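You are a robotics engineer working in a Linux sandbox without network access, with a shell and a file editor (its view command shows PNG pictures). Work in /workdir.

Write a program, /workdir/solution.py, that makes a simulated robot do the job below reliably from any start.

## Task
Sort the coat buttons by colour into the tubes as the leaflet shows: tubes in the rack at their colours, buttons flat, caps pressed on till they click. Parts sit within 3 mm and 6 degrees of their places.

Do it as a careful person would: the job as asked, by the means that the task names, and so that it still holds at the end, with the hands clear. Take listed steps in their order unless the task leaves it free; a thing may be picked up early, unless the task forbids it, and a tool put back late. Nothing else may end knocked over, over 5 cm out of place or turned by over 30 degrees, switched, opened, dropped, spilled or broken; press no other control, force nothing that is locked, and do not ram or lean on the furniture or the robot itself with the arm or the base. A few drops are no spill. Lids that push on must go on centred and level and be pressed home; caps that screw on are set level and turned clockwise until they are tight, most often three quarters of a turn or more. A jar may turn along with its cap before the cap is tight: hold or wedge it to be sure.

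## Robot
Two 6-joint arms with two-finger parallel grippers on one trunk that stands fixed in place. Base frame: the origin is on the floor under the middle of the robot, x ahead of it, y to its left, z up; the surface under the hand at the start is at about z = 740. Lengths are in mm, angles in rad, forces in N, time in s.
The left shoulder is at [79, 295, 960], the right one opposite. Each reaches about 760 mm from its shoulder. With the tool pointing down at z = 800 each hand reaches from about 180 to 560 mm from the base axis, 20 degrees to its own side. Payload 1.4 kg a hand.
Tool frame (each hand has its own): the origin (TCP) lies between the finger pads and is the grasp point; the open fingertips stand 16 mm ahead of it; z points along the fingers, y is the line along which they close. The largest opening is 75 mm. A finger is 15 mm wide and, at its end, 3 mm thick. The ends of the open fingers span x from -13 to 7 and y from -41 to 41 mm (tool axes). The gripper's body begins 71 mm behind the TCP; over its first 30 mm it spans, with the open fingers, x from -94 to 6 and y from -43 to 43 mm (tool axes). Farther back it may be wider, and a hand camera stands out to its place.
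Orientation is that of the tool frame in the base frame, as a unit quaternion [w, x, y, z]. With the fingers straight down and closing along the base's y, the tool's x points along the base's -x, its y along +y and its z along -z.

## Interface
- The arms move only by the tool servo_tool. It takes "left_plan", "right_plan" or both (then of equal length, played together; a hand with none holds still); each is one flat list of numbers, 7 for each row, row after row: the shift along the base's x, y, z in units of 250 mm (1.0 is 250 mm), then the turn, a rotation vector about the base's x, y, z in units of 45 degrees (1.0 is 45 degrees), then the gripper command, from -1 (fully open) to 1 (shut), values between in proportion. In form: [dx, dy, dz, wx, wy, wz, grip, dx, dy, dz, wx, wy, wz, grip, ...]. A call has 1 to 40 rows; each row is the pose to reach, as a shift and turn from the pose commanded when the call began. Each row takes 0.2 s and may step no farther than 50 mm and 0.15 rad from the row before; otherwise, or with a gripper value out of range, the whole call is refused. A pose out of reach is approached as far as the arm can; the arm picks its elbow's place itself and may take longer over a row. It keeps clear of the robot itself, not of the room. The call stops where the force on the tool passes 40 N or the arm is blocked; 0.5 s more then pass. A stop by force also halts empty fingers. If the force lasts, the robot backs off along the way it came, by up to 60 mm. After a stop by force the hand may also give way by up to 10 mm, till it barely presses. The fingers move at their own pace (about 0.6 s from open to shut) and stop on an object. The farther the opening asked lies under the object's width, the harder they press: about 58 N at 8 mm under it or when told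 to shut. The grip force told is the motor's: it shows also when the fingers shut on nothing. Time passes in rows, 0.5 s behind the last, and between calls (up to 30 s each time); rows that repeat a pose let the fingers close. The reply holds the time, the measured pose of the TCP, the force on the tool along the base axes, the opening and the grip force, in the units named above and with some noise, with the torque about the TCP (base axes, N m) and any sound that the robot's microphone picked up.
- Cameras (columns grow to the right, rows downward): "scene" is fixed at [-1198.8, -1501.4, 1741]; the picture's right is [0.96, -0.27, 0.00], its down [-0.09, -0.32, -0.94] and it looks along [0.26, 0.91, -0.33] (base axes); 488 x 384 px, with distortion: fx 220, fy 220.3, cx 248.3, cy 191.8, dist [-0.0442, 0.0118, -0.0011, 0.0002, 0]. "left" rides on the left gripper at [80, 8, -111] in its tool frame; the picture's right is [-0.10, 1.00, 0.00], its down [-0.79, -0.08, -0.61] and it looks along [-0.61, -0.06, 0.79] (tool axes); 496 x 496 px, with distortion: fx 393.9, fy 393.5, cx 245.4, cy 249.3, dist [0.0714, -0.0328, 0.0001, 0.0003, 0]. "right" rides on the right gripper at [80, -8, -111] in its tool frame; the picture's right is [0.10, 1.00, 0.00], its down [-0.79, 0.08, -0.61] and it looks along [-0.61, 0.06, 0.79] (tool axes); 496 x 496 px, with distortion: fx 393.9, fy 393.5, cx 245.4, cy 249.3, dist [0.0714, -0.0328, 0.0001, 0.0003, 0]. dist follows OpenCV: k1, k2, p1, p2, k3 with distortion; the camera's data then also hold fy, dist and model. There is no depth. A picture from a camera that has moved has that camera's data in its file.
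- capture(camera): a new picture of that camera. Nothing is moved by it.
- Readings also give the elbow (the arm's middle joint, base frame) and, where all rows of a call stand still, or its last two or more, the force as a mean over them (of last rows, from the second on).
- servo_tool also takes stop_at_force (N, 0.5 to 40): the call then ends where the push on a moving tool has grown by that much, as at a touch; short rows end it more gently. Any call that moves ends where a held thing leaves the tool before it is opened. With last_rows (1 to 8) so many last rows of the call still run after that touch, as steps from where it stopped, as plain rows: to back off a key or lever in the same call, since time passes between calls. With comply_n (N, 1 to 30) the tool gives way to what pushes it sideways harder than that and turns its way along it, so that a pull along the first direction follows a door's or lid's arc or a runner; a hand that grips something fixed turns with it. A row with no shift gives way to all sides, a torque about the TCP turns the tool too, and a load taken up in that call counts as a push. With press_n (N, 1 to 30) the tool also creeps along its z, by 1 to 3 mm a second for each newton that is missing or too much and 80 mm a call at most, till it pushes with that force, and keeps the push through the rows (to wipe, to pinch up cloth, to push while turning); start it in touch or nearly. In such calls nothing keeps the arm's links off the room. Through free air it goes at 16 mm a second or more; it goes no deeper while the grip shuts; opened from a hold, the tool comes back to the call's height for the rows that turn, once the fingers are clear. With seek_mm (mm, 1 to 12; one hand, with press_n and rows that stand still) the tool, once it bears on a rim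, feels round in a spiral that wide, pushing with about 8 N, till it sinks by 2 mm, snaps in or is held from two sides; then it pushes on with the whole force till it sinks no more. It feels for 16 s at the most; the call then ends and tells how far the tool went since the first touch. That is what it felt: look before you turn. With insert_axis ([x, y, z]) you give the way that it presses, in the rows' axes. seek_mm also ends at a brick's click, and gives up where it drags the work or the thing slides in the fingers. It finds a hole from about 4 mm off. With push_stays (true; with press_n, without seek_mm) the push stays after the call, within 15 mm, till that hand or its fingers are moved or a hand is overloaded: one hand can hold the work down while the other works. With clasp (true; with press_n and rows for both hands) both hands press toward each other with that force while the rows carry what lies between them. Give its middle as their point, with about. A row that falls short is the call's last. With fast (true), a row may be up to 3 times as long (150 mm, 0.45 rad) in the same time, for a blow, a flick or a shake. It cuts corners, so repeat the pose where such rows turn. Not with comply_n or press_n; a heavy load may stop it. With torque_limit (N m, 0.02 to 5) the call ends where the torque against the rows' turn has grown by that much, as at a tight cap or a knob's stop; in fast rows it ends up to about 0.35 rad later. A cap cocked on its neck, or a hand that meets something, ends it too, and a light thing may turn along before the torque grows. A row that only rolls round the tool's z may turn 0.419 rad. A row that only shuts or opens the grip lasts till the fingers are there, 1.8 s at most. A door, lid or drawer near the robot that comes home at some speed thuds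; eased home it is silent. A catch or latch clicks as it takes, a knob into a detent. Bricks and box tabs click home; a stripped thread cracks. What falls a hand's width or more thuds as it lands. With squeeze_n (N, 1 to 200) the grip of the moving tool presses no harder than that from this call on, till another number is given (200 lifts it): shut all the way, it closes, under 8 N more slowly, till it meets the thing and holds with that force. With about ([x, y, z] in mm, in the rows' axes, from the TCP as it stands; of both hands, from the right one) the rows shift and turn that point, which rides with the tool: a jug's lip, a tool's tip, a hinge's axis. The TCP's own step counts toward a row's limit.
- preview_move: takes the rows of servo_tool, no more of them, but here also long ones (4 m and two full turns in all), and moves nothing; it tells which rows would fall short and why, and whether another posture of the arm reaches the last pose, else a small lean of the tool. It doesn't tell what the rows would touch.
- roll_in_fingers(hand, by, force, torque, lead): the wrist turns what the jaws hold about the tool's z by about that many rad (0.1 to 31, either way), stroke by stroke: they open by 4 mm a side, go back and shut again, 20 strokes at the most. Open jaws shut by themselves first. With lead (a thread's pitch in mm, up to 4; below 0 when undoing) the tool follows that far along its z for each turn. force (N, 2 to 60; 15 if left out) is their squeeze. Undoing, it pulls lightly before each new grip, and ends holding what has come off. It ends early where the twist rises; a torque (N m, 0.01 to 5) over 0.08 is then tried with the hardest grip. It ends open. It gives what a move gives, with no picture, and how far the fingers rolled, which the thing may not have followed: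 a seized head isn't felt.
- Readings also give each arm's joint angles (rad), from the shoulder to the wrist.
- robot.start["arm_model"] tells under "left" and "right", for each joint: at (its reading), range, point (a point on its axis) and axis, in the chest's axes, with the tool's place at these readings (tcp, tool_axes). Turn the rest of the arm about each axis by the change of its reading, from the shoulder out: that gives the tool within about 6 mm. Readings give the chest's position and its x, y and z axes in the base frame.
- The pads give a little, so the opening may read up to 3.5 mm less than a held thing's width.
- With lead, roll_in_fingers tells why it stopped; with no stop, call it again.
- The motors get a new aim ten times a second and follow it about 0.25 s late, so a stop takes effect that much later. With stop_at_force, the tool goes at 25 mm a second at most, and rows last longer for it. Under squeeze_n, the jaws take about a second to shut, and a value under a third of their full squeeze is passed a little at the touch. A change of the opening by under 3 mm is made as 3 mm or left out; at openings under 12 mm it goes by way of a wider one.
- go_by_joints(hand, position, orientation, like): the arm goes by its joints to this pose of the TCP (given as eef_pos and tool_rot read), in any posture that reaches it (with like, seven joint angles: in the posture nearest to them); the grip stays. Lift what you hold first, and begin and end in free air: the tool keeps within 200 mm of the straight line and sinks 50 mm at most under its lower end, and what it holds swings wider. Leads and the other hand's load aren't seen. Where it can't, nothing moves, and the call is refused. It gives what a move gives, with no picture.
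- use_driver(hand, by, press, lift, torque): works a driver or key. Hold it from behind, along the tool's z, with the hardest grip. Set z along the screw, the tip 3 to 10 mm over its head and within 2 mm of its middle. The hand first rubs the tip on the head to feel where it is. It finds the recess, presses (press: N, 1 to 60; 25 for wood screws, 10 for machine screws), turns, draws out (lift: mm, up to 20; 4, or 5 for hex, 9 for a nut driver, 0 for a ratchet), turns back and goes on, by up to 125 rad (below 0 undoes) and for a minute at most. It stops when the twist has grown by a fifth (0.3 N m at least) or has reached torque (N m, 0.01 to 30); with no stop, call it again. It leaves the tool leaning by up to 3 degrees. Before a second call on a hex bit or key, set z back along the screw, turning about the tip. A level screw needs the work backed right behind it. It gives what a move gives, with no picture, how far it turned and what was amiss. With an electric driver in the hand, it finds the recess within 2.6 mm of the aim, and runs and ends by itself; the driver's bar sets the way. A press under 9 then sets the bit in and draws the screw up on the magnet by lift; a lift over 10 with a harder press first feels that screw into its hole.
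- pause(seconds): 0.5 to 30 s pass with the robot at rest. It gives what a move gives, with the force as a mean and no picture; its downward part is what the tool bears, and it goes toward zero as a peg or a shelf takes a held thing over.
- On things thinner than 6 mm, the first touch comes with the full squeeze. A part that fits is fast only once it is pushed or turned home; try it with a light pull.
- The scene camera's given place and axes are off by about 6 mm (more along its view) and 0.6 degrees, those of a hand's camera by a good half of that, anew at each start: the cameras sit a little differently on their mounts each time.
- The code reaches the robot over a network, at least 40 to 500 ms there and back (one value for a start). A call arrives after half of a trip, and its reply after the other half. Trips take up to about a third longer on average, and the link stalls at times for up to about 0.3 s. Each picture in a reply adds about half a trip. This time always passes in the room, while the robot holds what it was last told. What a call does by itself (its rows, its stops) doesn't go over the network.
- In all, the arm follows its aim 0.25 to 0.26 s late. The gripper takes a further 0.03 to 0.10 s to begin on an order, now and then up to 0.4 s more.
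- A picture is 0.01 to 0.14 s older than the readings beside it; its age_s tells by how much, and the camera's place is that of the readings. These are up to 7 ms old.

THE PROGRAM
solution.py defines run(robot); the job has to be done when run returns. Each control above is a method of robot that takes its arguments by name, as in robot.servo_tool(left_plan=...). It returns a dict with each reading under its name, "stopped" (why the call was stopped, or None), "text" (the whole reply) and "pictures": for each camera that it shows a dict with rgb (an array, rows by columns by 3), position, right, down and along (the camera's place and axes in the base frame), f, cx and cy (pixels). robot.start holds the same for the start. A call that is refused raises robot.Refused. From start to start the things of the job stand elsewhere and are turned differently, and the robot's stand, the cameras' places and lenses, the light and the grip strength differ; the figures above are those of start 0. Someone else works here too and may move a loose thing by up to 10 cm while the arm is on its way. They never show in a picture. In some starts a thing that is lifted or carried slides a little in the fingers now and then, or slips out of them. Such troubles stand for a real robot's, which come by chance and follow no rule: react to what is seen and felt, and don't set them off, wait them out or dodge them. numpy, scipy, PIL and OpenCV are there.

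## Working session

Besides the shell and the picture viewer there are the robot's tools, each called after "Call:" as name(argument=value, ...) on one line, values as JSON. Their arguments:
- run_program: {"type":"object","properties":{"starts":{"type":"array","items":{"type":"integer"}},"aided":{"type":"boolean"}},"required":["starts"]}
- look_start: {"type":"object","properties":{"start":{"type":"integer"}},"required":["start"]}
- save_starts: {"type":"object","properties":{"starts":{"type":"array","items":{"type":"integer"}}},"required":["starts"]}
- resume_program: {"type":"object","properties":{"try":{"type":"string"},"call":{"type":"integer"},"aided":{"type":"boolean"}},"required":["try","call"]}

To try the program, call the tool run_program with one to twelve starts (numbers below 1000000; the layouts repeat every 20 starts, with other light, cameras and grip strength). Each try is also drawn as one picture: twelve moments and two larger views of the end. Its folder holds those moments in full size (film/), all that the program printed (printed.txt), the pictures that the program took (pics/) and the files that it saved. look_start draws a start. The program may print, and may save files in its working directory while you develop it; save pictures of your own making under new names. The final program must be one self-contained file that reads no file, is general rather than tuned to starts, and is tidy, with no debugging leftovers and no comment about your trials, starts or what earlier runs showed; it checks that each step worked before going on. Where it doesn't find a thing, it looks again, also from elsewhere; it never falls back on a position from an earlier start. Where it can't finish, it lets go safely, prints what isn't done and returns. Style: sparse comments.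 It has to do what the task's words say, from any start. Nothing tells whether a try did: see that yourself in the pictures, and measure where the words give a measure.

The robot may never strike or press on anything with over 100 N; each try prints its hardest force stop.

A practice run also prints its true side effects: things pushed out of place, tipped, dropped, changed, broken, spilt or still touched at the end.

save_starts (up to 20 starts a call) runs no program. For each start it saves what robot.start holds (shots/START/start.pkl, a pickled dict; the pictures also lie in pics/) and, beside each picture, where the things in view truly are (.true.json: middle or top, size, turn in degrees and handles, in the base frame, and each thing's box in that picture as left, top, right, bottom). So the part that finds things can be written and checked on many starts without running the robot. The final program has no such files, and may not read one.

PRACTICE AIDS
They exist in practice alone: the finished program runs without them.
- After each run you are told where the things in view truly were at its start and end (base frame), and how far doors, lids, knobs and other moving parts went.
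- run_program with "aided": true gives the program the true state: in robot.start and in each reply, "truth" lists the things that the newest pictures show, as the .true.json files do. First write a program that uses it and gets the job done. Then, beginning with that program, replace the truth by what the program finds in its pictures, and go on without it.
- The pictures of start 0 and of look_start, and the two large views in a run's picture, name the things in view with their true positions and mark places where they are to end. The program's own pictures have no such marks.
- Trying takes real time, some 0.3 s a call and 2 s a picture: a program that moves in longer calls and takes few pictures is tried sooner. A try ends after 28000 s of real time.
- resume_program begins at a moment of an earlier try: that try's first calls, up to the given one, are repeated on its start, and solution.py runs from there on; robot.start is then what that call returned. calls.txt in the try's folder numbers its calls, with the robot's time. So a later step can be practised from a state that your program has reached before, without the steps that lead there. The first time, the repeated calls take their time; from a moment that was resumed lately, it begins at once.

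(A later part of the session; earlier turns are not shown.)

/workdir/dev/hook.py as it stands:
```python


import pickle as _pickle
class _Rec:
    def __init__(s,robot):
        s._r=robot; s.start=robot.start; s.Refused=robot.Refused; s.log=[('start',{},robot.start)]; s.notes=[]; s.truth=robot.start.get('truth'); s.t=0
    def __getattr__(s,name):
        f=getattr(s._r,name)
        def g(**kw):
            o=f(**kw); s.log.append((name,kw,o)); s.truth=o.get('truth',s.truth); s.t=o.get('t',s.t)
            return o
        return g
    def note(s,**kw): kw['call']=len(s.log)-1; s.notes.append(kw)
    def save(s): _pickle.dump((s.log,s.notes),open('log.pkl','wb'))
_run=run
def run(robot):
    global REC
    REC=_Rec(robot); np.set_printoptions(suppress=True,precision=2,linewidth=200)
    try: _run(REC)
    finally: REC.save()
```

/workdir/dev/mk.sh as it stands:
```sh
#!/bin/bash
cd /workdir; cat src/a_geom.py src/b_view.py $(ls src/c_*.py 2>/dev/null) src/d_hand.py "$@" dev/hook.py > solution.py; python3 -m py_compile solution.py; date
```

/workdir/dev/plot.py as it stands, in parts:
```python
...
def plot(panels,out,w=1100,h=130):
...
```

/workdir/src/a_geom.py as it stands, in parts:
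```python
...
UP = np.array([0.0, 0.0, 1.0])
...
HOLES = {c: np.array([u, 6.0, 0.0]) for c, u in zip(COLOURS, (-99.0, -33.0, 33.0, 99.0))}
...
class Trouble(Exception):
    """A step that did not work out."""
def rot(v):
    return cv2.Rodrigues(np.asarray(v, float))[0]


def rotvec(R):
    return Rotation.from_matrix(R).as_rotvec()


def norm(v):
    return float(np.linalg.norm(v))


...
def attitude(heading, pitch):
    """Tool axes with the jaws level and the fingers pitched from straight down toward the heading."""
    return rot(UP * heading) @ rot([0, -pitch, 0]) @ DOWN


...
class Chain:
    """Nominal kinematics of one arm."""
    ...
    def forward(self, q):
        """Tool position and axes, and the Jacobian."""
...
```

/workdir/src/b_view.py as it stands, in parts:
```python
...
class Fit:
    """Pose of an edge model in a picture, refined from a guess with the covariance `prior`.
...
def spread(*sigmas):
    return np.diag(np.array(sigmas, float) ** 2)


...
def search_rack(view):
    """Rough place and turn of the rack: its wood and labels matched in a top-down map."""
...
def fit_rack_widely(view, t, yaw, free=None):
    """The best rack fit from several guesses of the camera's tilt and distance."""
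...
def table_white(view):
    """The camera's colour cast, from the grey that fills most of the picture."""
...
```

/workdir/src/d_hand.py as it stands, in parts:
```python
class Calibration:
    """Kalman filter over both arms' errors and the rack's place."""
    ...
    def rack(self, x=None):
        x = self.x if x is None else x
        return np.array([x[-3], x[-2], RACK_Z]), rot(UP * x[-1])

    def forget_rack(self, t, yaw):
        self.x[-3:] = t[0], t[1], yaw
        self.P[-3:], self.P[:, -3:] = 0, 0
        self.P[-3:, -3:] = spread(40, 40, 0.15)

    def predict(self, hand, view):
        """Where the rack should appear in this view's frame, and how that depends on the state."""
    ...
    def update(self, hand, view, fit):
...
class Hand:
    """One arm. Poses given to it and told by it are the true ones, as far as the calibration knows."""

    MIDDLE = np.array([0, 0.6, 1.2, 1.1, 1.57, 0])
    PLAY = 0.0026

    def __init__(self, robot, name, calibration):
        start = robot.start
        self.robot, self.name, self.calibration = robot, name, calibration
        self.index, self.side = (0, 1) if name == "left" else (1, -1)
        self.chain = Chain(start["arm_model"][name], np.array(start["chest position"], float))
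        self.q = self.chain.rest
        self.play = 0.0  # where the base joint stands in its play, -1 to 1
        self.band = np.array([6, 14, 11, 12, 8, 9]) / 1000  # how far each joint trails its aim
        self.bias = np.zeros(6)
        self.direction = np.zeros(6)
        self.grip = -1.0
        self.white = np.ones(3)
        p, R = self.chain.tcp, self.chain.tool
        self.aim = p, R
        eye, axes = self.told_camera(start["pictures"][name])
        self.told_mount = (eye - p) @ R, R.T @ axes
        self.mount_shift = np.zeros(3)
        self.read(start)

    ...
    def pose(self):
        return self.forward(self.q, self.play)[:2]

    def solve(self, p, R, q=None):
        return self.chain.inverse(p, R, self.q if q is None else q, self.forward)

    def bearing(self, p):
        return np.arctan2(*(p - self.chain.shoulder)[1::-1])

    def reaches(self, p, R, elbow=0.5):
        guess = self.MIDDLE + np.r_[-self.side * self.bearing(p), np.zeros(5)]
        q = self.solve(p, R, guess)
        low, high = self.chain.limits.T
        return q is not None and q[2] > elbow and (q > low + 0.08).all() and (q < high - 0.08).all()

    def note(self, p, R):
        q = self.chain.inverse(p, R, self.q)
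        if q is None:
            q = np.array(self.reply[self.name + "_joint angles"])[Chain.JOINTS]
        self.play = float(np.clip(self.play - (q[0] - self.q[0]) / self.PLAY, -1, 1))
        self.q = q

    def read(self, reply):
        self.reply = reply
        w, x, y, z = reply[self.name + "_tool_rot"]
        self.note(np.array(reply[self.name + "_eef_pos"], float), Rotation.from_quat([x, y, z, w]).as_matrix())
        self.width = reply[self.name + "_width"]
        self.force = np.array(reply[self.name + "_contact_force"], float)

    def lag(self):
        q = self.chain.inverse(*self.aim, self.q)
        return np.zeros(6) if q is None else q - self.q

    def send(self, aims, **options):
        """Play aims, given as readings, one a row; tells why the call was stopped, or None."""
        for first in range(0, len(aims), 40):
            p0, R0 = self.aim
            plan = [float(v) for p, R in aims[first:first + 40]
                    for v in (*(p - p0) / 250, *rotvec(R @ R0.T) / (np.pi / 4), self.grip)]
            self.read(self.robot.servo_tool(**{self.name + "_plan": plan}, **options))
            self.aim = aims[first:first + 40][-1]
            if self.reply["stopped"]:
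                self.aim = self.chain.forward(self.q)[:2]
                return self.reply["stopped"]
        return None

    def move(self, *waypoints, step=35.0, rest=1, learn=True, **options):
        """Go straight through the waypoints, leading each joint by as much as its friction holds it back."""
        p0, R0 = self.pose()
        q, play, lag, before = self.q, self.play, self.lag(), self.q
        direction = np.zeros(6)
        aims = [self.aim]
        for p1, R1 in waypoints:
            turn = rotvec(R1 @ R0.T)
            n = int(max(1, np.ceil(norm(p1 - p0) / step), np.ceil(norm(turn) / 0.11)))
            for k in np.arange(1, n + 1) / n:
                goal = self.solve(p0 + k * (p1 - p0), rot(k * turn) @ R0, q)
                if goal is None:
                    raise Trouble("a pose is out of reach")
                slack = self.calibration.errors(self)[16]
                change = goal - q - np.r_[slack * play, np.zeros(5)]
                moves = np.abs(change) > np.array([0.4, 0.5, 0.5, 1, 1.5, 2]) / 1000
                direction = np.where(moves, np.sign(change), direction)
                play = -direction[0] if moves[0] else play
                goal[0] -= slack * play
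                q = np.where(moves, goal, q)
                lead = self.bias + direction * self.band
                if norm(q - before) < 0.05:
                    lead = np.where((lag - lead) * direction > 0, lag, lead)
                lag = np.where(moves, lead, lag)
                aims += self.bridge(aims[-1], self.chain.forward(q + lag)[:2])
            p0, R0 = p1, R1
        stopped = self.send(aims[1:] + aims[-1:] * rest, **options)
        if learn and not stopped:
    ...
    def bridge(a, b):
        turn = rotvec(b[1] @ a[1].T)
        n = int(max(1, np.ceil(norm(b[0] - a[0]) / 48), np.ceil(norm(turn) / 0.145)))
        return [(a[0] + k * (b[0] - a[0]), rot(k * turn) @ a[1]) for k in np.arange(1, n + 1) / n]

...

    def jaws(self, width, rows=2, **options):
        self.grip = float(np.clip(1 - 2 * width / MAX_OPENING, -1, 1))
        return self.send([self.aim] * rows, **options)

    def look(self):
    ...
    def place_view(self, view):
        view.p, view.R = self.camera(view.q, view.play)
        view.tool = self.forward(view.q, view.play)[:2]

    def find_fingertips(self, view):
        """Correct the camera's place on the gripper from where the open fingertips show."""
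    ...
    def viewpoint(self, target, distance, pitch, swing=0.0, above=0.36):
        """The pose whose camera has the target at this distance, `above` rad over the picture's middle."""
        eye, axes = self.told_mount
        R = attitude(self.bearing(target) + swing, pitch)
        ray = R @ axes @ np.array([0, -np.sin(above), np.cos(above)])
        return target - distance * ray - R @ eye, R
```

Call:
run_program(starts=[4,14])

```text
start 4: the program ran to its end; ended at 165 s after 202 calls; force stops 0; side effects: none; picture: runs/009_start4/film.png
truly, at the start (base frame, mm): tube rack middle [430.0, -35.0, 752.0], turned -120.0 degrees; blue-banded tube middle [555.0, -299.0, 763.0], turned -96.0 degrees; coat button middle [326.0, 304.0, 747.0], turned -29.0 degrees; coat button middle [420.0, 262.0, 747.0], turned -80.0 degrees; coat button middle [283.0, 189.0, 747.0], turned -81.0 degrees; yellow-banded tube middle [411.0, -285.0, 763.0], turned -96.0 degrees; coat button middle [445.0, 322.0, 747.0], turned -37.0 degrees; coat button middle [305.0, 246.0, 747.0], turned -42.0 degrees; coat button middle [400.0, 201.0, 747.0], turned -1.0 degrees; coat button middle [272.0, 299.0, 747.0], turned -27.0 degrees; coat button middle [361.0, 255.0, 747.0], turned -37.0 degrees; coat button middle [453.0, 209.0, 747.0], turned -39.0 degrees; cream-banded tube middle [483.0, -292.0, 763.0], turned -96.0 degrees; coat button middle [387.0, 314.0, 747.0], turned -61.0 degrees; coat button middle [342.0, 192.0, 747.0], turned -83.0 degrees; tube cap middle [476.0, -362.0, 751.0], turned -96.0 degrees
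truly, at the end (base frame, mm): tube rack middle [377.0, -55.0, 752.0], turned -120.0 degrees; blue-banded tube middle [555.0, -299.0, 763.0], turned -96.0 degrees; coat button middle [326.0, 304.0, 747.0], turned -29.0 degrees; coat button middle [420.0, 262.0, 747.0], turned -80.0 degrees; coat button middle [283.0, 189.0, 747.0], turned -81.0 degrees; yellow-banded tube middle [411.0, -285.0, 763.0], turned -96.0 degrees; coat button middle [445.0, 322.0, 747.0], turned -37.0 degrees; coat button middle [305.0, 246.0, 747.0], turned -42.0 degrees; coat button middle [400.0, 201.0, 747.0], turned -1.0 degrees; coat button middle [272.0, 299.0, 747.0], turned -27.0 degrees; coat button middle [361.0, 255.0, 747.0], turned -37.0 degrees; coat button middle [453.0, 209.0, 747.0], turned -39.0 degrees; cream-banded tube middle [483.0, -292.0, 763.0], turned -96.0 degrees; coat button middle [387.0, 314.0, 747.0], turned -61.0 degrees; coat button middle [342.0, 192.0, 747.0], turned -83.0 degrees; tube cap middle [476.0, -362.0, 751.0], turned -96.0 degrees
every row is in reach

start 14: the program ran to its end; ended at 164 s after 202 calls; force stops 0; side effects: none; picture: runs/009_start14/film.png
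truly, at the start (base frame, mm): tube rack middle [402.0, 24.0, 752.0], turned -78.0 degrees; blue-banded tube middle [360.0, -221.0, 763.0], turned -84.0 degrees; coat button middle [297.0, 365.0, 747.0], turned -40.0 degrees; coat button middle [380.0, 305.0, 747.0], turned -91.0 degrees; coat button middle [417.0, 359.0, 747.0], turned -49.0 degrees; coat button middle [265.0, 311.0, 747.0], turned -53.0 degrees; coat button middle [350.0, 249.0, 747.0], turned -12.0 degrees; pink-banded tube middle [432.0, -214.0, 763.0], turned -84.0 degrees; coat button middle [322.0, 309.0, 747.0], turned -49.0 degrees; coat button middle [403.0, 247.0, 747.0], turned -50.0 degrees; cream-banded tube middle [288.0, -228.0, 763.0], turned -84.0 degrees; coat button middle [359.0, 362.0, 747.0], turned -73.0 degrees; coat button middle [291.0, 252.0, 747.0], turned -94.0 degrees; tube cap middle [295.0, -299.0, 751.0], turned -84.0 degrees; tube cap middle [439.0, -285.0, 751.0], turned -84.0 degrees; tube cap middle [224.0, -306.0, 751.0], turned -84.0 degrees
truly, at the end (base frame, mm): tube rack middle [402.0, 24.0, 752.0], turned -78.0 degrees; blue-banded tube middle [360.0, -221.0, 763.0], turned -84.0 degrees; coat button middle [297.0, 365.0, 747.0], turned -40.0 degrees; coat button middle [380.0, 305.0, 747.0], turned -91.0 degrees; coat button middle [417.0, 359.0, 747.0], turned -49.0 degrees; coat button middle [265.0, 311.0, 747.0], turned -53.0 degrees; coat button middle [350.0, 249.0, 747.0], turned -12.0 degrees; pink-banded tube middle [432.0, -214.0, 763.0], turned -84.0 degrees; coat button middle [322.0, 309.0, 747.0], turned -49.0 degrees; coat button middle [403.0, 247.0, 747.0], turned -50.0 degrees; cream-banded tube middle [288.0, -228.0, 763.0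], turned -84.0 degrees; coat button middle [359.0, 362.0, 747.0], turned -73.0 degrees; coat button middle [291.0, 252.0, 747.0], turned -94.0 degrees; tube cap middle [295.0, -299.0, 751.0], turned -84.0 degrees; tube cap middle [439.0, -285.0, 751.0], turned -84.0 degrees; tube cap middle [224.0, -306.0, 751.0], turned -84.0 degrees
every row is in reach
```

```bash
cd /workdir && cat > dev/t7.py <<'E'
import pickle,numpy as np,sys
sys.path.insert(0,'dev'); from plot import plot
P=[]
for s in (4,14):
    log,N=pickle.load(open(f'runs/009_start{s}/log.pkl','rb'))
    A=lambda k,i:[n[k][i] for n in N]
    P+=[('r',[A('cmd',0),A('rtz',0)]),('t',[A('cmd',1),A('rtz',1)]),('z-cmd',[np.array(A('rtz',2))-A('cmd',2)]),('q2',[np.array(A('jr',2))*1e3])]
plot(P,'dev/p0.png',h=110,w=1100)
E
python3 dev/t7.py
```

```text
(no output)
```

View /workdir/dev/p0.png

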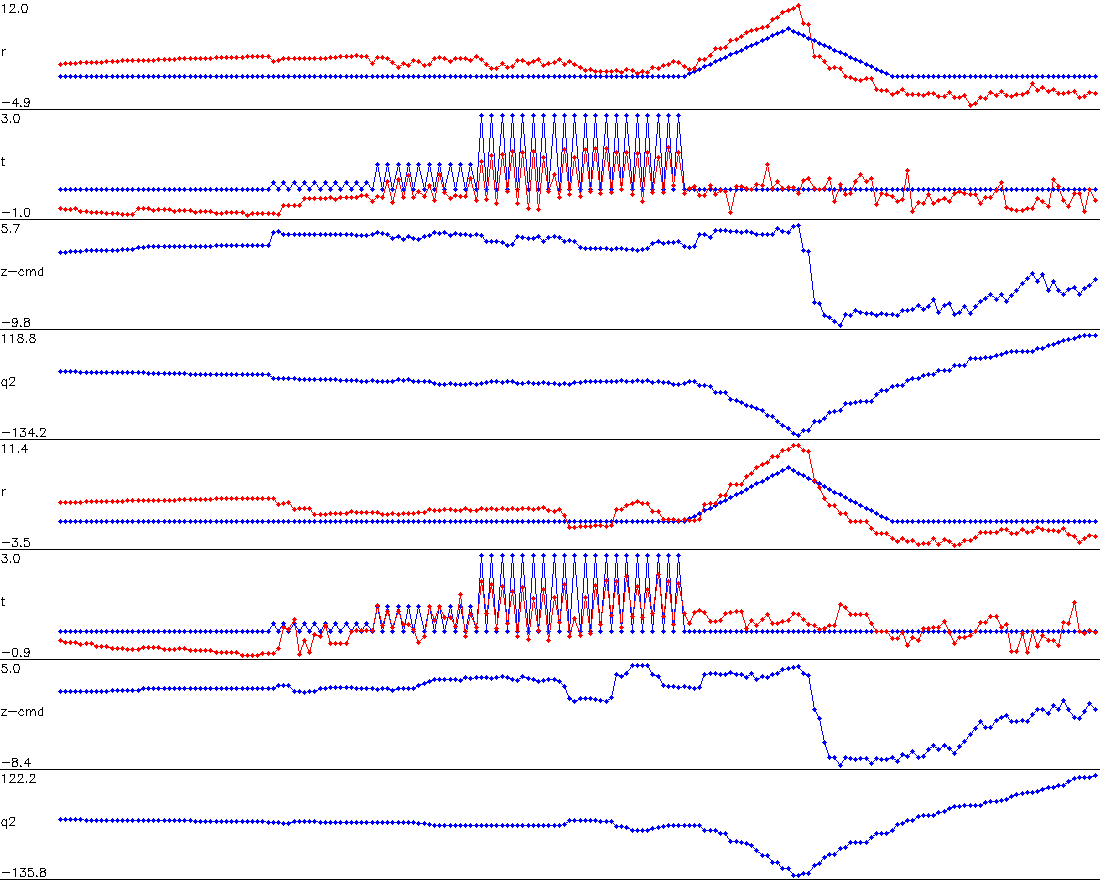

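```bash
cd /workdir && cat > dev/e3.py <<'E'

BAND=np.array([4,15,12,10,6,7])/1000
def carry(h,p,R):
    q=h.solve(p,R); a=h.chain.forward(q)[:2]
    h.qa=q; h.goal=(p,R); h.qg=q
    h.send(h.bridge(h.aim,a)+[a])
def step(h,p,R,V):
    p1,R1,J=h.forward(h.q,h.play)
    qg=h.solve(p,R,h.qg); ff=qg-h.qg
    e=np.r_[h.goal[0]-p1,rotvec(h.goal[1]@R1.T)]
    W=np.array([1,1,V['wz'],V['wr'],V['wr'],V['wr']])
    A=J*W[:,None]; damp=np.array(V['damp'],float)**2
    dq=V['gain']*np.linalg.solve(A.T@A+np.diag(damp),A.T@(W*e))+ff
    lag=h.qa-np.array(h.reply[h.name+'_joint angles'])[Chain.JOINTS]
    s=np.sign(dq); reach=np.linalg.norm(A,axis=0)*abs(dq)
    kick=s*np.maximum(0,V['kick']*BAND-s*lag)*np.clip(reach/V['full'],0,1)
    h.qa=h.qa+dq+kick; h.qg=qg; h.goal=(p,R)
    a=h.chain.forward(h.qa)[:2]
    n=max(1,int(np.abs(dq+kick).max()/.02))
    h.send([(h.aim[0]+k*(a[0]-h.aim[0]),rot(k*rotvec(a[1]@h.aim[1].T))@h.aim[1]) for k in np.arange(1,n+1)/n])
VAR=[dict(wz=1,wr=200,damp=[1]*6,gain=1,kick=-9,full=1),
     dict(wz=.6,wr=30,damp=[40,40,40,20,20,10],gain=1,kick=-9,full=1),
     dict(wz=.6,wr=30,damp=[40,40,40,20,20,10],gain=1,kick=.5,full=1.5),
     dict(wz=.6,wr=30,damp=[40,40,40,20,20,10],gain=.7,kick=.3,full=3)]
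def run(robot):
    cal=Calibration(); cal.x[:]=0; h=Hand(robot,'left',cal)
    for r,b,elbow in ((380,0,.5),(500,-.3,.6),(500,-.3,1.1),(580,-.1,.6),(580,-.1,1.)):
        g=np.array([60+r*np.cos(b),300+r*np.sin(b),850])
        for pitch in np.arange(0,1,.02):
            R=attitude(b,pitch)
            if h.reaches(g+UP*20,R,elbow): break
        print(r,pitch)
        for i,V in enumerate(VAR):
            carry(h,g+[-40,20,45],attitude(b,pitch+.1)); carry(h,g+UP*20,R); E=[]
            for dz in (12,6,3,1,0,0,0,0,0,0,0,0):
                step(h,g+UP*dz,R,V); p,Q=h.pose(); d=rot(-b*UP)@(p-g-UP*dz)
                E.append(np.r_[d,np.degrees(rot(-b*UP)@rotvec(Q@R.T))[:2]])
            REC.note(r=r,elbow=elbow,var=i,E=np.array(E))
E
dev/mk.sh dev/e3.py
```

```text
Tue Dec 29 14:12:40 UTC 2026
```

Call:
run_program(starts=[1,14,7,9], aided=true)

```text
start 1: the program crashed; ended at 213 s after 193 calls; force stops 15, the hardest at 60 N; side effects: tubes leaflet is still touched; picture: runs/010_start1/film.png
truly, at the start (base frame, mm): tube rack middle [380.0, 105.0, 752.0], turned 67.0 degrees; blue-banded tube middle [462.0, -172.0, 763.0], turned -108.0 degrees; coat button middle [357.0, 449.0, 747.0], turned -33.0 degrees; coat button middle [447.0, 399.0, 747.0], turned -84.0 degrees; coat button middle [305.0, 337.0, 747.0], turned -85.0 degrees; coat button middle [332.0, 392.0, 747.0], turned -46.0 degrees; coat button middle [424.0, 340.0, 747.0], turned -5.0 degrees; coat button middle [303.0, 448.0, 747.0], turned -31.0 degrees; coat button middle [388.0, 397.0, 747.0], turned -42.0 degrees; coat button middle [477.0, 345.0, 747.0], turned -43.0 degrees; cream-banded tube middle [393.0, -150.0, 763.0], turned -108.0 degrees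; coat button middle [419.0, 454.0, 747.0], turned -66.0 degrees; coat button middle [365.0, 336.0, 747.0], turned -87.0 degrees; tube cap middle [372.0, -218.0, 751.0], turned -108.0 degrees; tube cap middle [509.0, -261.0, 751.0], turned -108.0 degrees; tube cap middle [303.0, -196.0, 751.0], turned -108.0 degrees
truly, at the end (base frame, mm): tube rack middle [380.0, 105.0, 752.0], turned 67.0 degrees; blue-banded tube middle [462.0, -172.0, 763.0], turned -108.0 degrees; coat button middle [357.0, 449.0, 747.0], turned -33.0 degrees; coat button middle [447.0, 399.0, 747.0], turned -84.0 degrees; coat button middle [305.0, 337.0, 747.0], turned -85.0 degrees; coat button middle [332.0, 392.0, 747.0], turned -46.0 degrees; coat button middle [424.0, 340.0, 747.0], turned -5.0 degrees; coat button middle [303.0, 448.0, 747.0], turned -31.0 degrees; coat button middle [388.0, 397.0, 747.0], turned -42.0 degrees; coat button middle [477.0, 345.0, 747.0], turned -43.0 degrees; cream-banded tube middle [393.0, -150.0, 763.0], turned -108.0 degrees; coat button middle [419.0, 454.0, 747.0], turned -66.0 degrees; coat button middle [365.0, 336.0, 747.0], turned -87.0 degrees; tube cap middle [372.0, -218.0, 751.0], turned -108.0 degrees; tube cap middle [509.0, -261.0, 751.0], turned -108.0 degrees; tube cap middle [303.0, -196.0, 751.0], turned -108.0 degrees
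380 0.0
500 0.18
500 0.34
580 0.5
Traceback (most recent call last):
  File "solution.py", line 643, in run
    try: _run(REC)
         ~~~~^^^^^
  File "solution.py", line 622, in run
    step(h,g+UP*dz,R,V); p,Q=h.pose(); d=rot(-b*UP)@(p-g-UP*dz)
    ~~~~^^^^^^^^^^^^^^^
  File "solution.py", line 606, in step
    h.send([(h.aim[0]+k*(a[0]-h.aim[0]),rot(k*rotvec(a[1]@h.aim[1].T))@h.aim[1]) for k in np.arange(1,n+1)/n])
    ~~~~~~^^^^^^^^^^^^^^^^^^^^^^^^^^^^^^^^^^^^^^^^^^^^^^^^^^^^^^^^^^^^^^^^^^^^^^^^^^^^^^^^^^^^^^^^^^^^^^^^^^^^
  File "solution.py", line 478, in send
    self.read(self.robot.servo_tool(**{self.name + "_plan": plan}, **options))
              ~~~~~~~~~~~~~~~~~~~~~^^^^^^^^^^^^^^^^^^^^^^^^^^^^^^^^^^^^^^^^^^
  File "solution.py", line 634, in g
    o=f(**kw); s.log.append((name,kw,o)); s.truth=o.get('truth',s.truth); s.t=o.get('t',s.t)
Refused: row 1 steps farther than a row can; nothing moved

start 14: the program crashed; ended at 153 s after 177 calls; force stops 3, the hardest at 53 N; side effects: tubes leaflet is still touched; picture: runs/010_start14/film.png
truly, at the start (base frame, mm): tube rack middle [402.0, 24.0, 752.0], turned -78.0 degrees; blue-banded tube middle [360.0, -221.0, 763.0], turned -84.0 degrees; coat button middle [297.0, 365.0, 747.0], turned -40.0 degrees; coat button middle [380.0, 305.0, 747.0], turned -91.0 degrees; coat button middle [417.0, 359.0, 747.0], turned -49.0 degrees; coat button middle [265.0, 311.0, 747.0], turned -53.0 degrees; coat button middle [350.0, 249.0, 747.0], turned -12.0 degrees; pink-banded tube middle [432.0, -214.0, 763.0], turned -84.0 degrees; coat button middle [322.0, 309.0, 747.0], turned -49.0 degrees; coat button middle [403.0, 247.0, 747.0], turned -50.0 degrees; cream-banded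 tube middle [288.0, -228.0, 763.0], turned -84.0 degrees; coat button middle [359.0, 362.0, 747.0], turned -73.0 degrees; coat button middle [291.0, 252.0, 747.0], turned -94.0 degrees; tube cap middle [295.0, -299.0, 751.0], turned -84.0 degrees; tube cap middle [439.0, -285.0, 751.0], turned -84.0 degrees; tube cap middle [224.0, -306.0, 751.0], turned -84.0 degrees
truly, at the end (base frame, mm): tube rack middle [402.0, 24.0, 752.0], turned -78.0 degrees; blue-banded tube middle [360.0, -221.0, 763.0], turned -84.0 degrees; coat button middle [297.0, 365.0, 747.0], turned -40.0 degrees; coat button middle [380.0, 305.0, 747.0], turned -91.0 degrees; coat button middle [417.0, 359.0, 747.0], turned -49.0 degrees; coat button middle [265.0, 311.0, 747.0], turned -53.0 degrees; coat button middle [350.0, 249.0, 747.0], turned -12.0 degrees; pink-banded tube middle [432.0, -214.0, 763.0], turned -84.0 degrees; coat button middle [322.0, 309.0, 747.0], turned -49.0 degrees; coat button middle [403.0, 247.0, 747.0], turned -50.0 degrees; cream-banded tube middle [288.0, -228.0, 763.0], turned -84.0 degrees; coat button middle [359.0, 362.0, 747.0], turned -73.0 degrees; coat button middle [291.0, 252.0, 747.0], turned -94.0 degrees; tube cap middle [295.0, -299.0, 751.0], turned -84.0 degrees; tube cap middle [439.0, -285.0, 751.0], turned -84.0 degrees; tube cap middle [224.0, -306.0, 751.0], turned -84.0 degrees
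380 0.0
500 0.18
500 0.34
580 0.5
Traceback (most recent call last):
  File "solution.py", line 643, in run
    try: _run(REC)
         ~~~~^^^^^
  File "solution.py", line 622, in run
    step(h,g+UP*dz,R,V); p,Q=h.pose(); d=rot(-b*UP)@(p-g-UP*dz)
    ~~~~^^^^^^^^^^^^^^^
  File "solution.py", line 606, in step
    h.send([(h.aim[0]+k*(a[0]-h.aim[0]),rot(k*rotvec(a[1]@h.aim[1].T))@h.aim[1]) for k in np.arange(1,n+1)/n])
    ~~~~~~^^^^^^^^^^^^^^^^^^^^^^^^^^^^^^^^^^^^^^^^^^^^^^^^^^^^^^^^^^^^^^^^^^^^^^^^^^^^^^^^^^^^^^^^^^^^^^^^^^^^
  File "solution.py", line 478, in send
    self.read(self.robot.servo_tool(**{self.name + "_plan": plan}, **options))
              ~~~~~~~~~~~~~~~~~~~~~^^^^^^^^^^^^^^^^^^^^^^^^^^^^^^^^^^^^^^^^^^
  File "solution.py", line 634, in g
    o=f(**kw); s.log.append((name,kw,o)); s.truth=o.get('truth',s.truth); s.t=o.get('t',s.t)
Refused: row 1 steps farther than a row can; nothing moved

start 7: the program crashed; ended at 226 s after 194 calls; force stops 15, the hardest at 64 N; side effects: tubes leaflet is still touched; picture: runs/010_start7/film.png
truly, at the start (base frame, mm): tube rack middle [359.0, 63.0, 752.0], turned 49.0 degrees; blue-banded tube middle [396.0, -165.0, 763.0], turned -91.0 degrees; coat button middle [348.0, 392.0, 747.0], turned -40.0 degrees; coat button middle [431.0, 332.0, 747.0], turned -91.0 degrees; coat button middle [283.0, 286.0, 747.0], turned -91.0 degrees; yellow-banded tube middle [252.0, -162.0, 763.0], turned -91.0 degrees; coat button middle [467.0, 387.0, 747.0], turned -48.0 degrees; coat button middle [316.0, 338.0, 747.0], turned -53.0 degrees; coat button middle [401.0, 276.0, 747.0], turned -12.0 degrees; pink-banded tube middle [468.0, -166.0, 763.0], turned -91.0 degrees; coat button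 middle [294.0, 397.0, 747.0], turned -38.0 degrees; coat button middle [373.0, 337.0, 747.0], turned -48.0 degrees; coat button middle [454.0, 274.0, 747.0], turned -50.0 degrees; cream-banded tube middle [324.0, -163.0, 763.0], turned -91.0 degrees; coat button middle [410.0, 390.0, 747.0], turned -72.0 degrees; coat button middle [342.0, 279.0, 747.0], turned -94.0 degrees
truly, at the end (base frame, mm): tube rack middle [359.0, 63.0, 752.0], turned 49.0 degrees; blue-banded tube middle [396.0, -165.0, 763.0], turned -91.0 degrees; coat button middle [348.0, 392.0, 747.0], turned -40.0 degrees; coat button middle [431.0, 332.0, 747.0], turned -91.0 degrees; coat button middle [283.0, 286.0, 747.0], turned -91.0 degrees; yellow-banded tube middle [252.0, -162.0, 763.0], turned -91.0 degrees; coat button middle [467.0, 387.0, 747.0], turned -48.0 degrees; coat button middle [316.0, 338.0, 747.0], turned -53.0 degrees; coat button middle [401.0, 276.0, 747.0], turned -12.0 degrees; pink-banded tube middle [468.0, -166.0, 763.0], turned -91.0 degrees; coat button middle [294.0, 397.0, 747.0], turned -38.0 degrees; coat button middle [373.0, 337.0, 747.0], turned -48.0 degrees; coat button middle [454.0, 274.0, 747.0], turned -50.0 degrees; cream-banded tube middle [324.0, -163.0, 763.0], turned -91.0 degrees; coat button middle [410.0, 390.0, 747.0], turned -72.0 degrees; coat button middle [342.0, 279.0, 747.0], turned -94.0 degrees
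380 0.0
500 0.18
500 0.34
580 0.5
Traceback (most recent call last):
  File "solution.py", line 643, in run
    try: _run(REC)
         ~~~~^^^^^
  File "solution.py", line 622, in run
    step(h,g+UP*dz,R,V); p,Q=h.pose(); d=rot(-b*UP)@(p-g-UP*dz)
    ~~~~^^^^^^^^^^^^^^^
  File "solution.py", line 606, in step
    h.send([(h.aim[0]+k*(a[0]-h.aim[0]),rot(k*rotvec(a[1]@h.aim[1].T))@h.aim[1]) for k in np.arange(1,n+1)/n])
    ~~~~~~^^^^^^^^^^^^^^^^^^^^^^^^^^^^^^^^^^^^^^^^^^^^^^^^^^^^^^^^^^^^^^^^^^^^^^^^^^^^^^^^^^^^^^^^^^^^^^^^^^^^
  File "solution.py", line 478, in send
    self.read(self.robot.servo_tool(**{self.name + "_plan": plan}, **options))
              ~~~~~~~~~~~~~~~~~~~~~^^^^^^^^^^^^^^^^^^^^^^^^^^^^^^^^^^^^^^^^^^
  File "solution.py", line 634, in g
    o=f(**kw); s.log.append((name,kw,o)); s.truth=o.get('truth',s.truth); s.t=o.get('t',s.t)
Refused: row 1 steps farther than a row can; nothing moved

start 9: the program ran to its end; ended at 238 s after 280 calls; force stops 0; side effects: none; picture: runs/010_start9/film.png
truly, at the start (base frame, mm): tube rack middle [411.0, -43.0, 752.0], turned 168.0 degrees; blue-banded tube middle [423.0, -247.0, 763.0], turned -75.0 degrees; coat button middle [391.0, 248.0, 747.0], turned -35.0 degrees; coat button middle [478.0, 195.0, 747.0], turned -87.0 degrees; coat button middle [334.0, 139.0, 747.0], turned -87.0 degrees; yellow-banded tube middle [284.0, -284.0, 763.0], turned -75.0 degrees; coat button middle [510.0, 252.0, 747.0], turned -44.0 degrees; coat button middle [363.0, 192.0, 747.0], turned -49.0 degrees; coat button middle [452.0, 137.0, 747.0], turned -8.0 degrees; pink-banded tube middle [492.0, -229.0, 763.0], turned -75.0 degrees; coat button middle [337.0, 250.0, 747.0], turned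 -34.0 degrees; coat button middle [419.0, 195.0, 747.0], turned -44.0 degrees; coat button middle [505.0, 139.0, 747.0], turned -46.0 degrees; cream-banded tube middle [353.0, -266.0, 763.0], turned -75.0 degrees; coat button middle [452.0, 251.0, 747.0], turned -68.0 degrees; coat button middle [393.0, 135.0, 747.0], turned -89.0 degrees
truly, at the end (base frame, mm): tube rack middle [411.0, -43.0, 752.0], turned 168.0 degrees; blue-banded tube middle [423.0, -247.0, 763.0], turned -75.0 degrees; coat button middle [391.0, 248.0, 747.0], turned -35.0 degrees; coat button middle [478.0, 195.0, 747.0], turned -87.0 degrees; coat button middle [334.0, 139.0, 747.0], turned -87.0 degrees; yellow-banded tube middle [284.0, -284.0, 763.0], turned -75.0 degrees; coat button middle [510.0, 252.0, 747.0], turned -44.0 degrees; coat button middle [363.0, 192.0, 747.0], turned -49.0 degrees; coat button middle [452.0, 137.0, 747.0], turned -8.0 degrees; pink-banded tube middle [492.0, -229.0, 763.0], turned -75.0 degrees; coat button middle [337.0, 250.0, 747.0], turned -34.0 degrees; coat button middle [419.0, 195.0, 747.0], turned -44.0 degrees; coat button middle [505.0, 139.0, 747.0], turned -46.0 degrees; cream-banded tube middle [353.0, -266.0, 763.0], turned -75.0 degrees; coat button middle [452.0, 251.0, 747.0], turned -68.0 degrees; coat button middle [393.0, 135.0, 747.0], turned -89.0 degrees
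380 0.0
500 0.18
500 0.34
580 0.5
580 0.6
```

```bash
cd /workdir && cat > dev/t8.py <<'E'
import pickle,numpy as np,glob,sys
np.set_printoptions(suppress=True,precision=1,linewidth=200)
N=[]
for f in glob.glob(f'runs/{sys.argv[1]}_start*/log.pkl'):
    N+=[n for n in pickle.load(open(f,'rb'))[1] if n['r']<570 or 'start9' in f or sys.argv[1]!='010']
for key in sorted({(n['r'],n['elbow']) for n in N}):
  for v in sorted({n['var'] for n in N}):
    E=np.array([n['E'] for n in N if (n['r'],n['elbow'])==key and n['var']==v])
    rms=np.sqrt((E**2).mean(0))
    print(key,v,'r',rms[[0,2,4,6],0],np.sqrt((E[:,7:,0]**2).mean()).round(2),'t',rms[[0,2,4,6],1],np.sqrt((E[:,7:,1]**2).mean()).round(2),'z',rms[[0,2,4,6],2],np.sqrt((E[:,7:,2]**2).mean()).round(2),'zmin',E[:,4:,2].min().round(1),'tilt',np.abs(E[:,4:,3:]).max((0,1)))
E
python3 dev/t8.py 010
```

```text
(380, 0.5) 0 r [1.  0.3 0.6 1.4] 0.84 t [0.6 0.6 0.7 0.7] 0.45 z [2.1 1.2 0.3 1.7] 0.97 zmin -2.6 tilt [0.3 0.3]
(380, 0.5) 1 r [1.1 0.1 1.  0.7] 0.47 t [0.7 0.5 0.5 0.4] 0.5 z [3.8 0.5 1.4 1.7] 1.42 zmin -2.6 tilt [0.2 0.7]
(380, 0.5) 2 r [2.1 1.6 0.8 0.3] 0.77 t [1.1 0.3 0.2 0.5] 0.26 z [1.5 1.3 0.6 0.8] 0.7 zmin -1.3 tilt [0.1 0.8]
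(380, 0.5) 3 r [1.7 1.  0.4 0.9] 0.73 t [0.4 0.4 0.1 0.4] 0.3 z [2.2 0.9 0.8 1.7] 1.03 zmin -3.3 tilt [0.1 0.6]
(500, 0.6) 0 r [1.8 1.6 1.  1.3] 1.76 t [0.9 0.5 0.2 0.6] 0.63 z [2.1 5.8 1.5 1.9] 3.77 zmin -5.6 tilt [0.3 1.2]
(500, 0.6) 1 r [1.7 1.1 1.3 0.7] 0.58 t [0.4 0.4 0.4 0.3] 0.43 z [2.8 3.  3.4 1.3] 1.15 zmin -5.7 tilt [0.1 1.3]
(500, 0.6) 2 r [2.  0.9 0.6 0.9] 1.63 t [0.8 0.4 0.4 0.7] 0.41 z [5.1 3.  1.9 0.5] 1.71 zmin -5.4 tilt [0.1 1.2]
(500, 0.6) 3 r [2.9 1.8 0.7 1.7] 0.85 t [0.6 0.8 0.4 0.3] 0.44 z [6.5 3.6 1.7 2.7] 1.97 zmin -4.9 tilt [0.1 1.5]
(500, 1.1) 0 r [0.4 0.7 0.6 0.4] 0.88 t [1.4 0.5 0.5 0.2] 0.42 z [2.6 2.1 0.6 1.6] 1.39 zmin -2.7 tilt [0.2 0.3]
(500, 1.1) 1 r [1.  0.5 0.9 1. ] 0.59 t [0.8 0.4 0.5 0.4] 0.31 z [4.2 0.7 1.3 2.5] 1.16 zmin -3.8 tilt [0.2 0.5]
(500, 1.1) 2 r [1.4 0.9 0.9 0.6] 0.55 t [0.9 0.4 0.2 0.5] 0.48 z [4.  0.6 1.3 1.4] 0.79 zmin -3.7 tilt [0.2 0.8]
(500, 1.1) 3 r [1.8 0.6 0.7 0.4] 0.68 t [0.5 0.4 0.5 0.4] 0.52 z [3.7 0.7 1.2 1.9] 2.04 zmin -3.5 tilt [0.2 0.7]
(580, 0.6) 0 r [4.3 0.3 0.1 1.4] 0.98 t [0.8 0.2 0.2 0.1] 0.26 z [5.2 2.1 0.2 7.2] 4.11 zmin -7.2 tilt [0.1 0.7]
(580, 0.6) 1 r [2.4 0.6 1.5 0.2] 0.2 t [0.6 0.5 0.7 0.1] 0.37 z [1.8 1.5 0.9 2. ] 1.42 zmin -2.1 tilt [0.2 0.1]
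(580, 0.6) 2 r [4.9 0.9 0.3 0.1] 0.33 t [0.7 0.3 0.  0.4] 0.42 z [7.7 1.5 1.1 0.4] 0.88 zmin -1.1 tilt [0.1 0.1]
(580, 0.6) 3 r [2.2 0.4 0.9 0.3] 0.57 t [0.2 0.8 0.  0. ] 0.24 z [0.4 2.7 1.4 2.8] 1.29 zmin -2.8 tilt [0.1 0.2]
(580, 1.0) 0 r [1.2 0.3 0.1 1. ] 0.17 t [1.2 0.5 0.  0.6] 0.36 z [1.2 0.4 1.8 5. ] 1.69 zmin -5.5 tilt [0.3 0.3]
(580, 1.0) 1 r [0.5 0.8 0.1 0.1] 0.87 t [0.3 0.6 0.5 0.4] 0.77 z [5.  1.1 1.9 2.1] 2.22 zmin -2.6 tilt [0.1 0.6]
(580, 1.0) 2 r [0.1 1.2 0.5 0.9] 0.94 t [1.2 0.1 0.2 0.3] 0.56 z [1.9 1.8 2.1 0.3] 1.34 zmin -2.1 tilt [0.2 0.3]
(580, 1.0) 3 r [2.8 1.3 0.2 0.2] 0.39 t [0.1 0.3 0.2 0.2] 0.55 z [9.2 1.  2.6 2.5] 2.37 zmin -2.6 tilt [0.1 0.5]
```

```bash
cd /workdir && python3 - <<'E'
s=open('src/d_hand.py').read()
a=s.index("    def lag(self):"); b=s.index("    def jaws(self")
new='''    def send(self, aims, **options):
        """Play aims, given as readings, one a row; tells why the call was stopped, or None."""
        for first in range(0, len(aims), 40):
            p0, R0 = self.aim
            plan = [float(v) for p, R in aims[first:first + 40]
                    for v in (*(p - p0) / 250, *rotvec(R @ R0.T) / (np.pi / 4), self.grip)]
            self.read(self.robot.servo_tool(**{self.name + "_plan": plan}, **options))
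            self.aim = aims[first:first + 40][-1]
            if self.reply["stopped"]:
                self.q_aim = self.q_goal = self.q
                self.aim = self.chain.forward(self.q)[:2]
                return self.reply["stopped"]
        return None

    def drive(self, targets, stride=40.0, rest=0, **options):
        """Lead the joints' aims through these angles."""
        aims = []
        for q in targets:
            (p0, R0, _), (p1, R1, _) = self.chain.forward(self.q_aim), self.chain.forward(q)
            n = int(np.ceil(max(norm(p1 - p0) / stride, norm(rotvec(R1 @ R0.T)) * 360 / stride,
                                np.abs(q - self.q_aim).max() * 200 / stride, 0.1)))
            aims += [self.chain.forward(self.q_aim + k / n * (q - self.q_aim))[:2] for k in range(1, n + 1)]
            self.q_aim = q
        return self.send(aims + aims[-1:] * rest, **options)

    def move(self, *waypoints, **options):
        """Go through free air by way of these poses, to within some millimetres."""
        targets = []
        for p1, R1 in waypoints:
            p0, R0, _ = self.forward(self.q_goal)
            turn = rotvec(R1 @ R0.T)
            n = int(norm(p1 - p0) / 75) + 1
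            for k in np.arange(1, n + 1) / n:
                q = self.solve(p0 + k * (p1 - p0), rot(k * turn) @ R0, self.q_goal)
                if q is not None:
                    self.q_goal = q
                    targets.append(q)
            if q is None:
                self.q_goal = self.q_aim
                raise Trouble("a pose is out of reach")
        return self.drive(targets, **options)

    def step(self, p, R, **options):
        """A short move that also takes up what the joints' friction has left of the last one."""
        q = self.solve(p, R, self.q_goal)
        if q is None:
            raise Trouble("a pose is out of reach")
        p0, R0, _ = self.forward(self.q_goal)
        p1, R1, J = self.forward(self.q, self.play)
        J, miss = J * self.WEIGHT[:, None], np.r_[p0 - p1, rotvec(R0 @ R1.T)] * self.WEIGHT
        change = q - self.q_goal + np.linalg.solve(J.T @ J + self.DAMPING, J.T @ miss)
        way = np.sign(change)
        slack = np.maximum(0, self.SLACK - way * (self.q_aim - self.joints))
        change += way * slack * np.minimum(1, np.linalg.norm(J, axis=0) * np.abs(change) / 1.5)
        self.q_goal = q
        return self.drive([self.q_aim + change], stride=8.0, **options)

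    def settle(self, p, R, within=0.7, height=1.5, tries=10):
        """Step until the readings agree with the pose; tells whether they do."""
        for attempt in range(tries + 1):
            miss = p - self.pose()[0]
            if norm(miss[:2]) < within and abs(miss[2]) < height:
                return True
            if attempt == tries or self.step(p, R):
                return False

'''
s=s[:a]+new+s[b:]
s=s.replace('''        self.band = np.array([6, 14, 11, 12, 8, 9]) / 1000  # how far each joint trails its aim
        self.bias = np.zeros(6)
        self.direction = np.zeros(6)
''','')
s=s.replace("self.q = self.chain.rest\n","self.q = self.q_aim = self.q_goal = self.chain.rest\n")
s=s.replace('''    PLAY = 0.0026
''','''    PLAY = 0.0026
    SLACK = np.array([1.6, 6, 5, 4, 2.4, 2.8]) / 1000  # a joint moves only once its aim leads by more
    WEIGHT = np.array([1, 1, 0.6, 30, 30, 30])
    DAMPING = spread(40, 40, 40, 20, 20, 10)
''')
s=s.replace('''        if q is None:
            q = np.array(self.reply[self.name + "_joint angles"])[Chain.JOINTS]
''','''        q = self.joints if q is None else q
''')
s=s.replace('''        self.reply = reply
''','''        self.reply = reply
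        self.joints = np.array(reply[self.name + "_joint angles"])[Chain.JOINTS]
''')
open('src/d_hand.py','w').write(s)
E
cat > dev/e1.py <<'E'

class Job:
    def __init__(s,robot):
        s.cal=Calibration(); s.hands=[Hand(robot,n,s.cal) for n in ('left','right')]; s.found=False
    def park(s,h): h.move((np.array([250.,h.side*330,980]),attitude(0,0)))
    def see_rack(s,h,v,wide=False):
        t,R,H=s.cal.predict(h,v); C=H@s.cal.P@H.T+spread(1.5,1.5,1.5,.01,.01,.01)
        if wide:
            sc,t,yaw=search_rack(v); f=fit_rack_widely(v,t,yaw)
            if not s.found: s.cal.forget_rack(f.t,np.arctan2(f.R[1,0],f.R[0,0])); s.found=True
        else:
            f=Fit(v,rack_model,t,R,C,start=10)
            if f.share<.8:
                print('lost',f.count,f.share); s.found=False; return s.see_rack(h,v,True)
        if f.share>.8: s.cal.update(h,v,f); h.place_view(v)
        else: print('bad',f.count,f.share)
        return f
def shot(h,tag,**kw):
    v=h.look(); REC.note(tag=tag,p=v.p,R=v.R,tool=v.tool,hand=h.name,w=h.width,white=h.white,free=v.free,rack=h.calibration.rack(),**kw); return v
def run(robot):
    j=Job(robot); TR={}
    for h in j.hands: j.park(h)
    T=lambda n:[np.array(t['centre']) for t in robot.truth if n in t['name']]
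    for h in j.hands:
        h.move((np.array([335.,h.side*85,1025]),attitude(-h.side*.66,.19)),rest=1)
        v=h.look(); h.white=table_white(v); h.find_fingertips(v)
        sc,t,yaw=search_rack(v)
        first=True; M=[]
        for d,pitch,swing in ((300,0,0),(250,.5,0),(240,.15,.7),(240,.15,-.7),(190,.3,0)):
            for k in range(12):
                p,R=h.viewpoint(t,d,pitch+k*.06,swing)
                if h.reaches(p,R): break
            else: continue
            h.move((p,R),rest=1); v=h.look()
            m=h.mount_shift.copy()
            if h.find_fingertips(v): M.append(h.mount_shift); h.mount_shift=np.median(M,0); h.place_view(v)
            j.see_rack(h,v,first); first=False; t=j.cal.rack()[0]
        print('mount',h.mount_shift,np.std(M,0),len(M))
        for c in ('blue','cream'):
            t,Q=j.cal.rack(); g=t+Q@HOLES[c]+UP*50
            for pitch in np.arange(0,.8,.05):
                R=attitude(h.bearing(g),pitch)
                if h.reaches(g+UP*30,R,.8): break
            h.move((g+UP*30,R),rest=1); j.see_rack(h,shot(h,'hole'))
            h.move((g,R),rest=1); j.see_rack(h,shot(h,'hole'))
        print('rack',j.cal.rack()[0],np.degrees(j.cal.x[-1]).round(1),T('rack'))
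        h.move((g+UP*30,R)); j.park(h)
    for h in j.hands:
        h.move((np.array([290.,h.side*270,1030]),attitude(0,.17)),rest=1); shot(h,'over')
        for g in (T('button')[:4] if h.side>0 else T('banded')[:4]+T('cap')[:4]):
            top=g[2]*2-744
            for pitch in np.arange(0,.8,.05):
                R=attitude(h.bearing(g),pitch); p=np.r_[g[:2],top+20]-R@[3,0,16]
                if h.reaches(p+UP*50,R,.8): break
            h.move((p+UP*50,R),rest=1); shot(h,'mid',g=g); h.move((p,R),rest=1); shot(h,'near',g=g); h.move((p+UP*50,R))
        j.park(h)
E
dev/mk.sh dev/e1.py
```

```text
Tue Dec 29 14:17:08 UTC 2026
```

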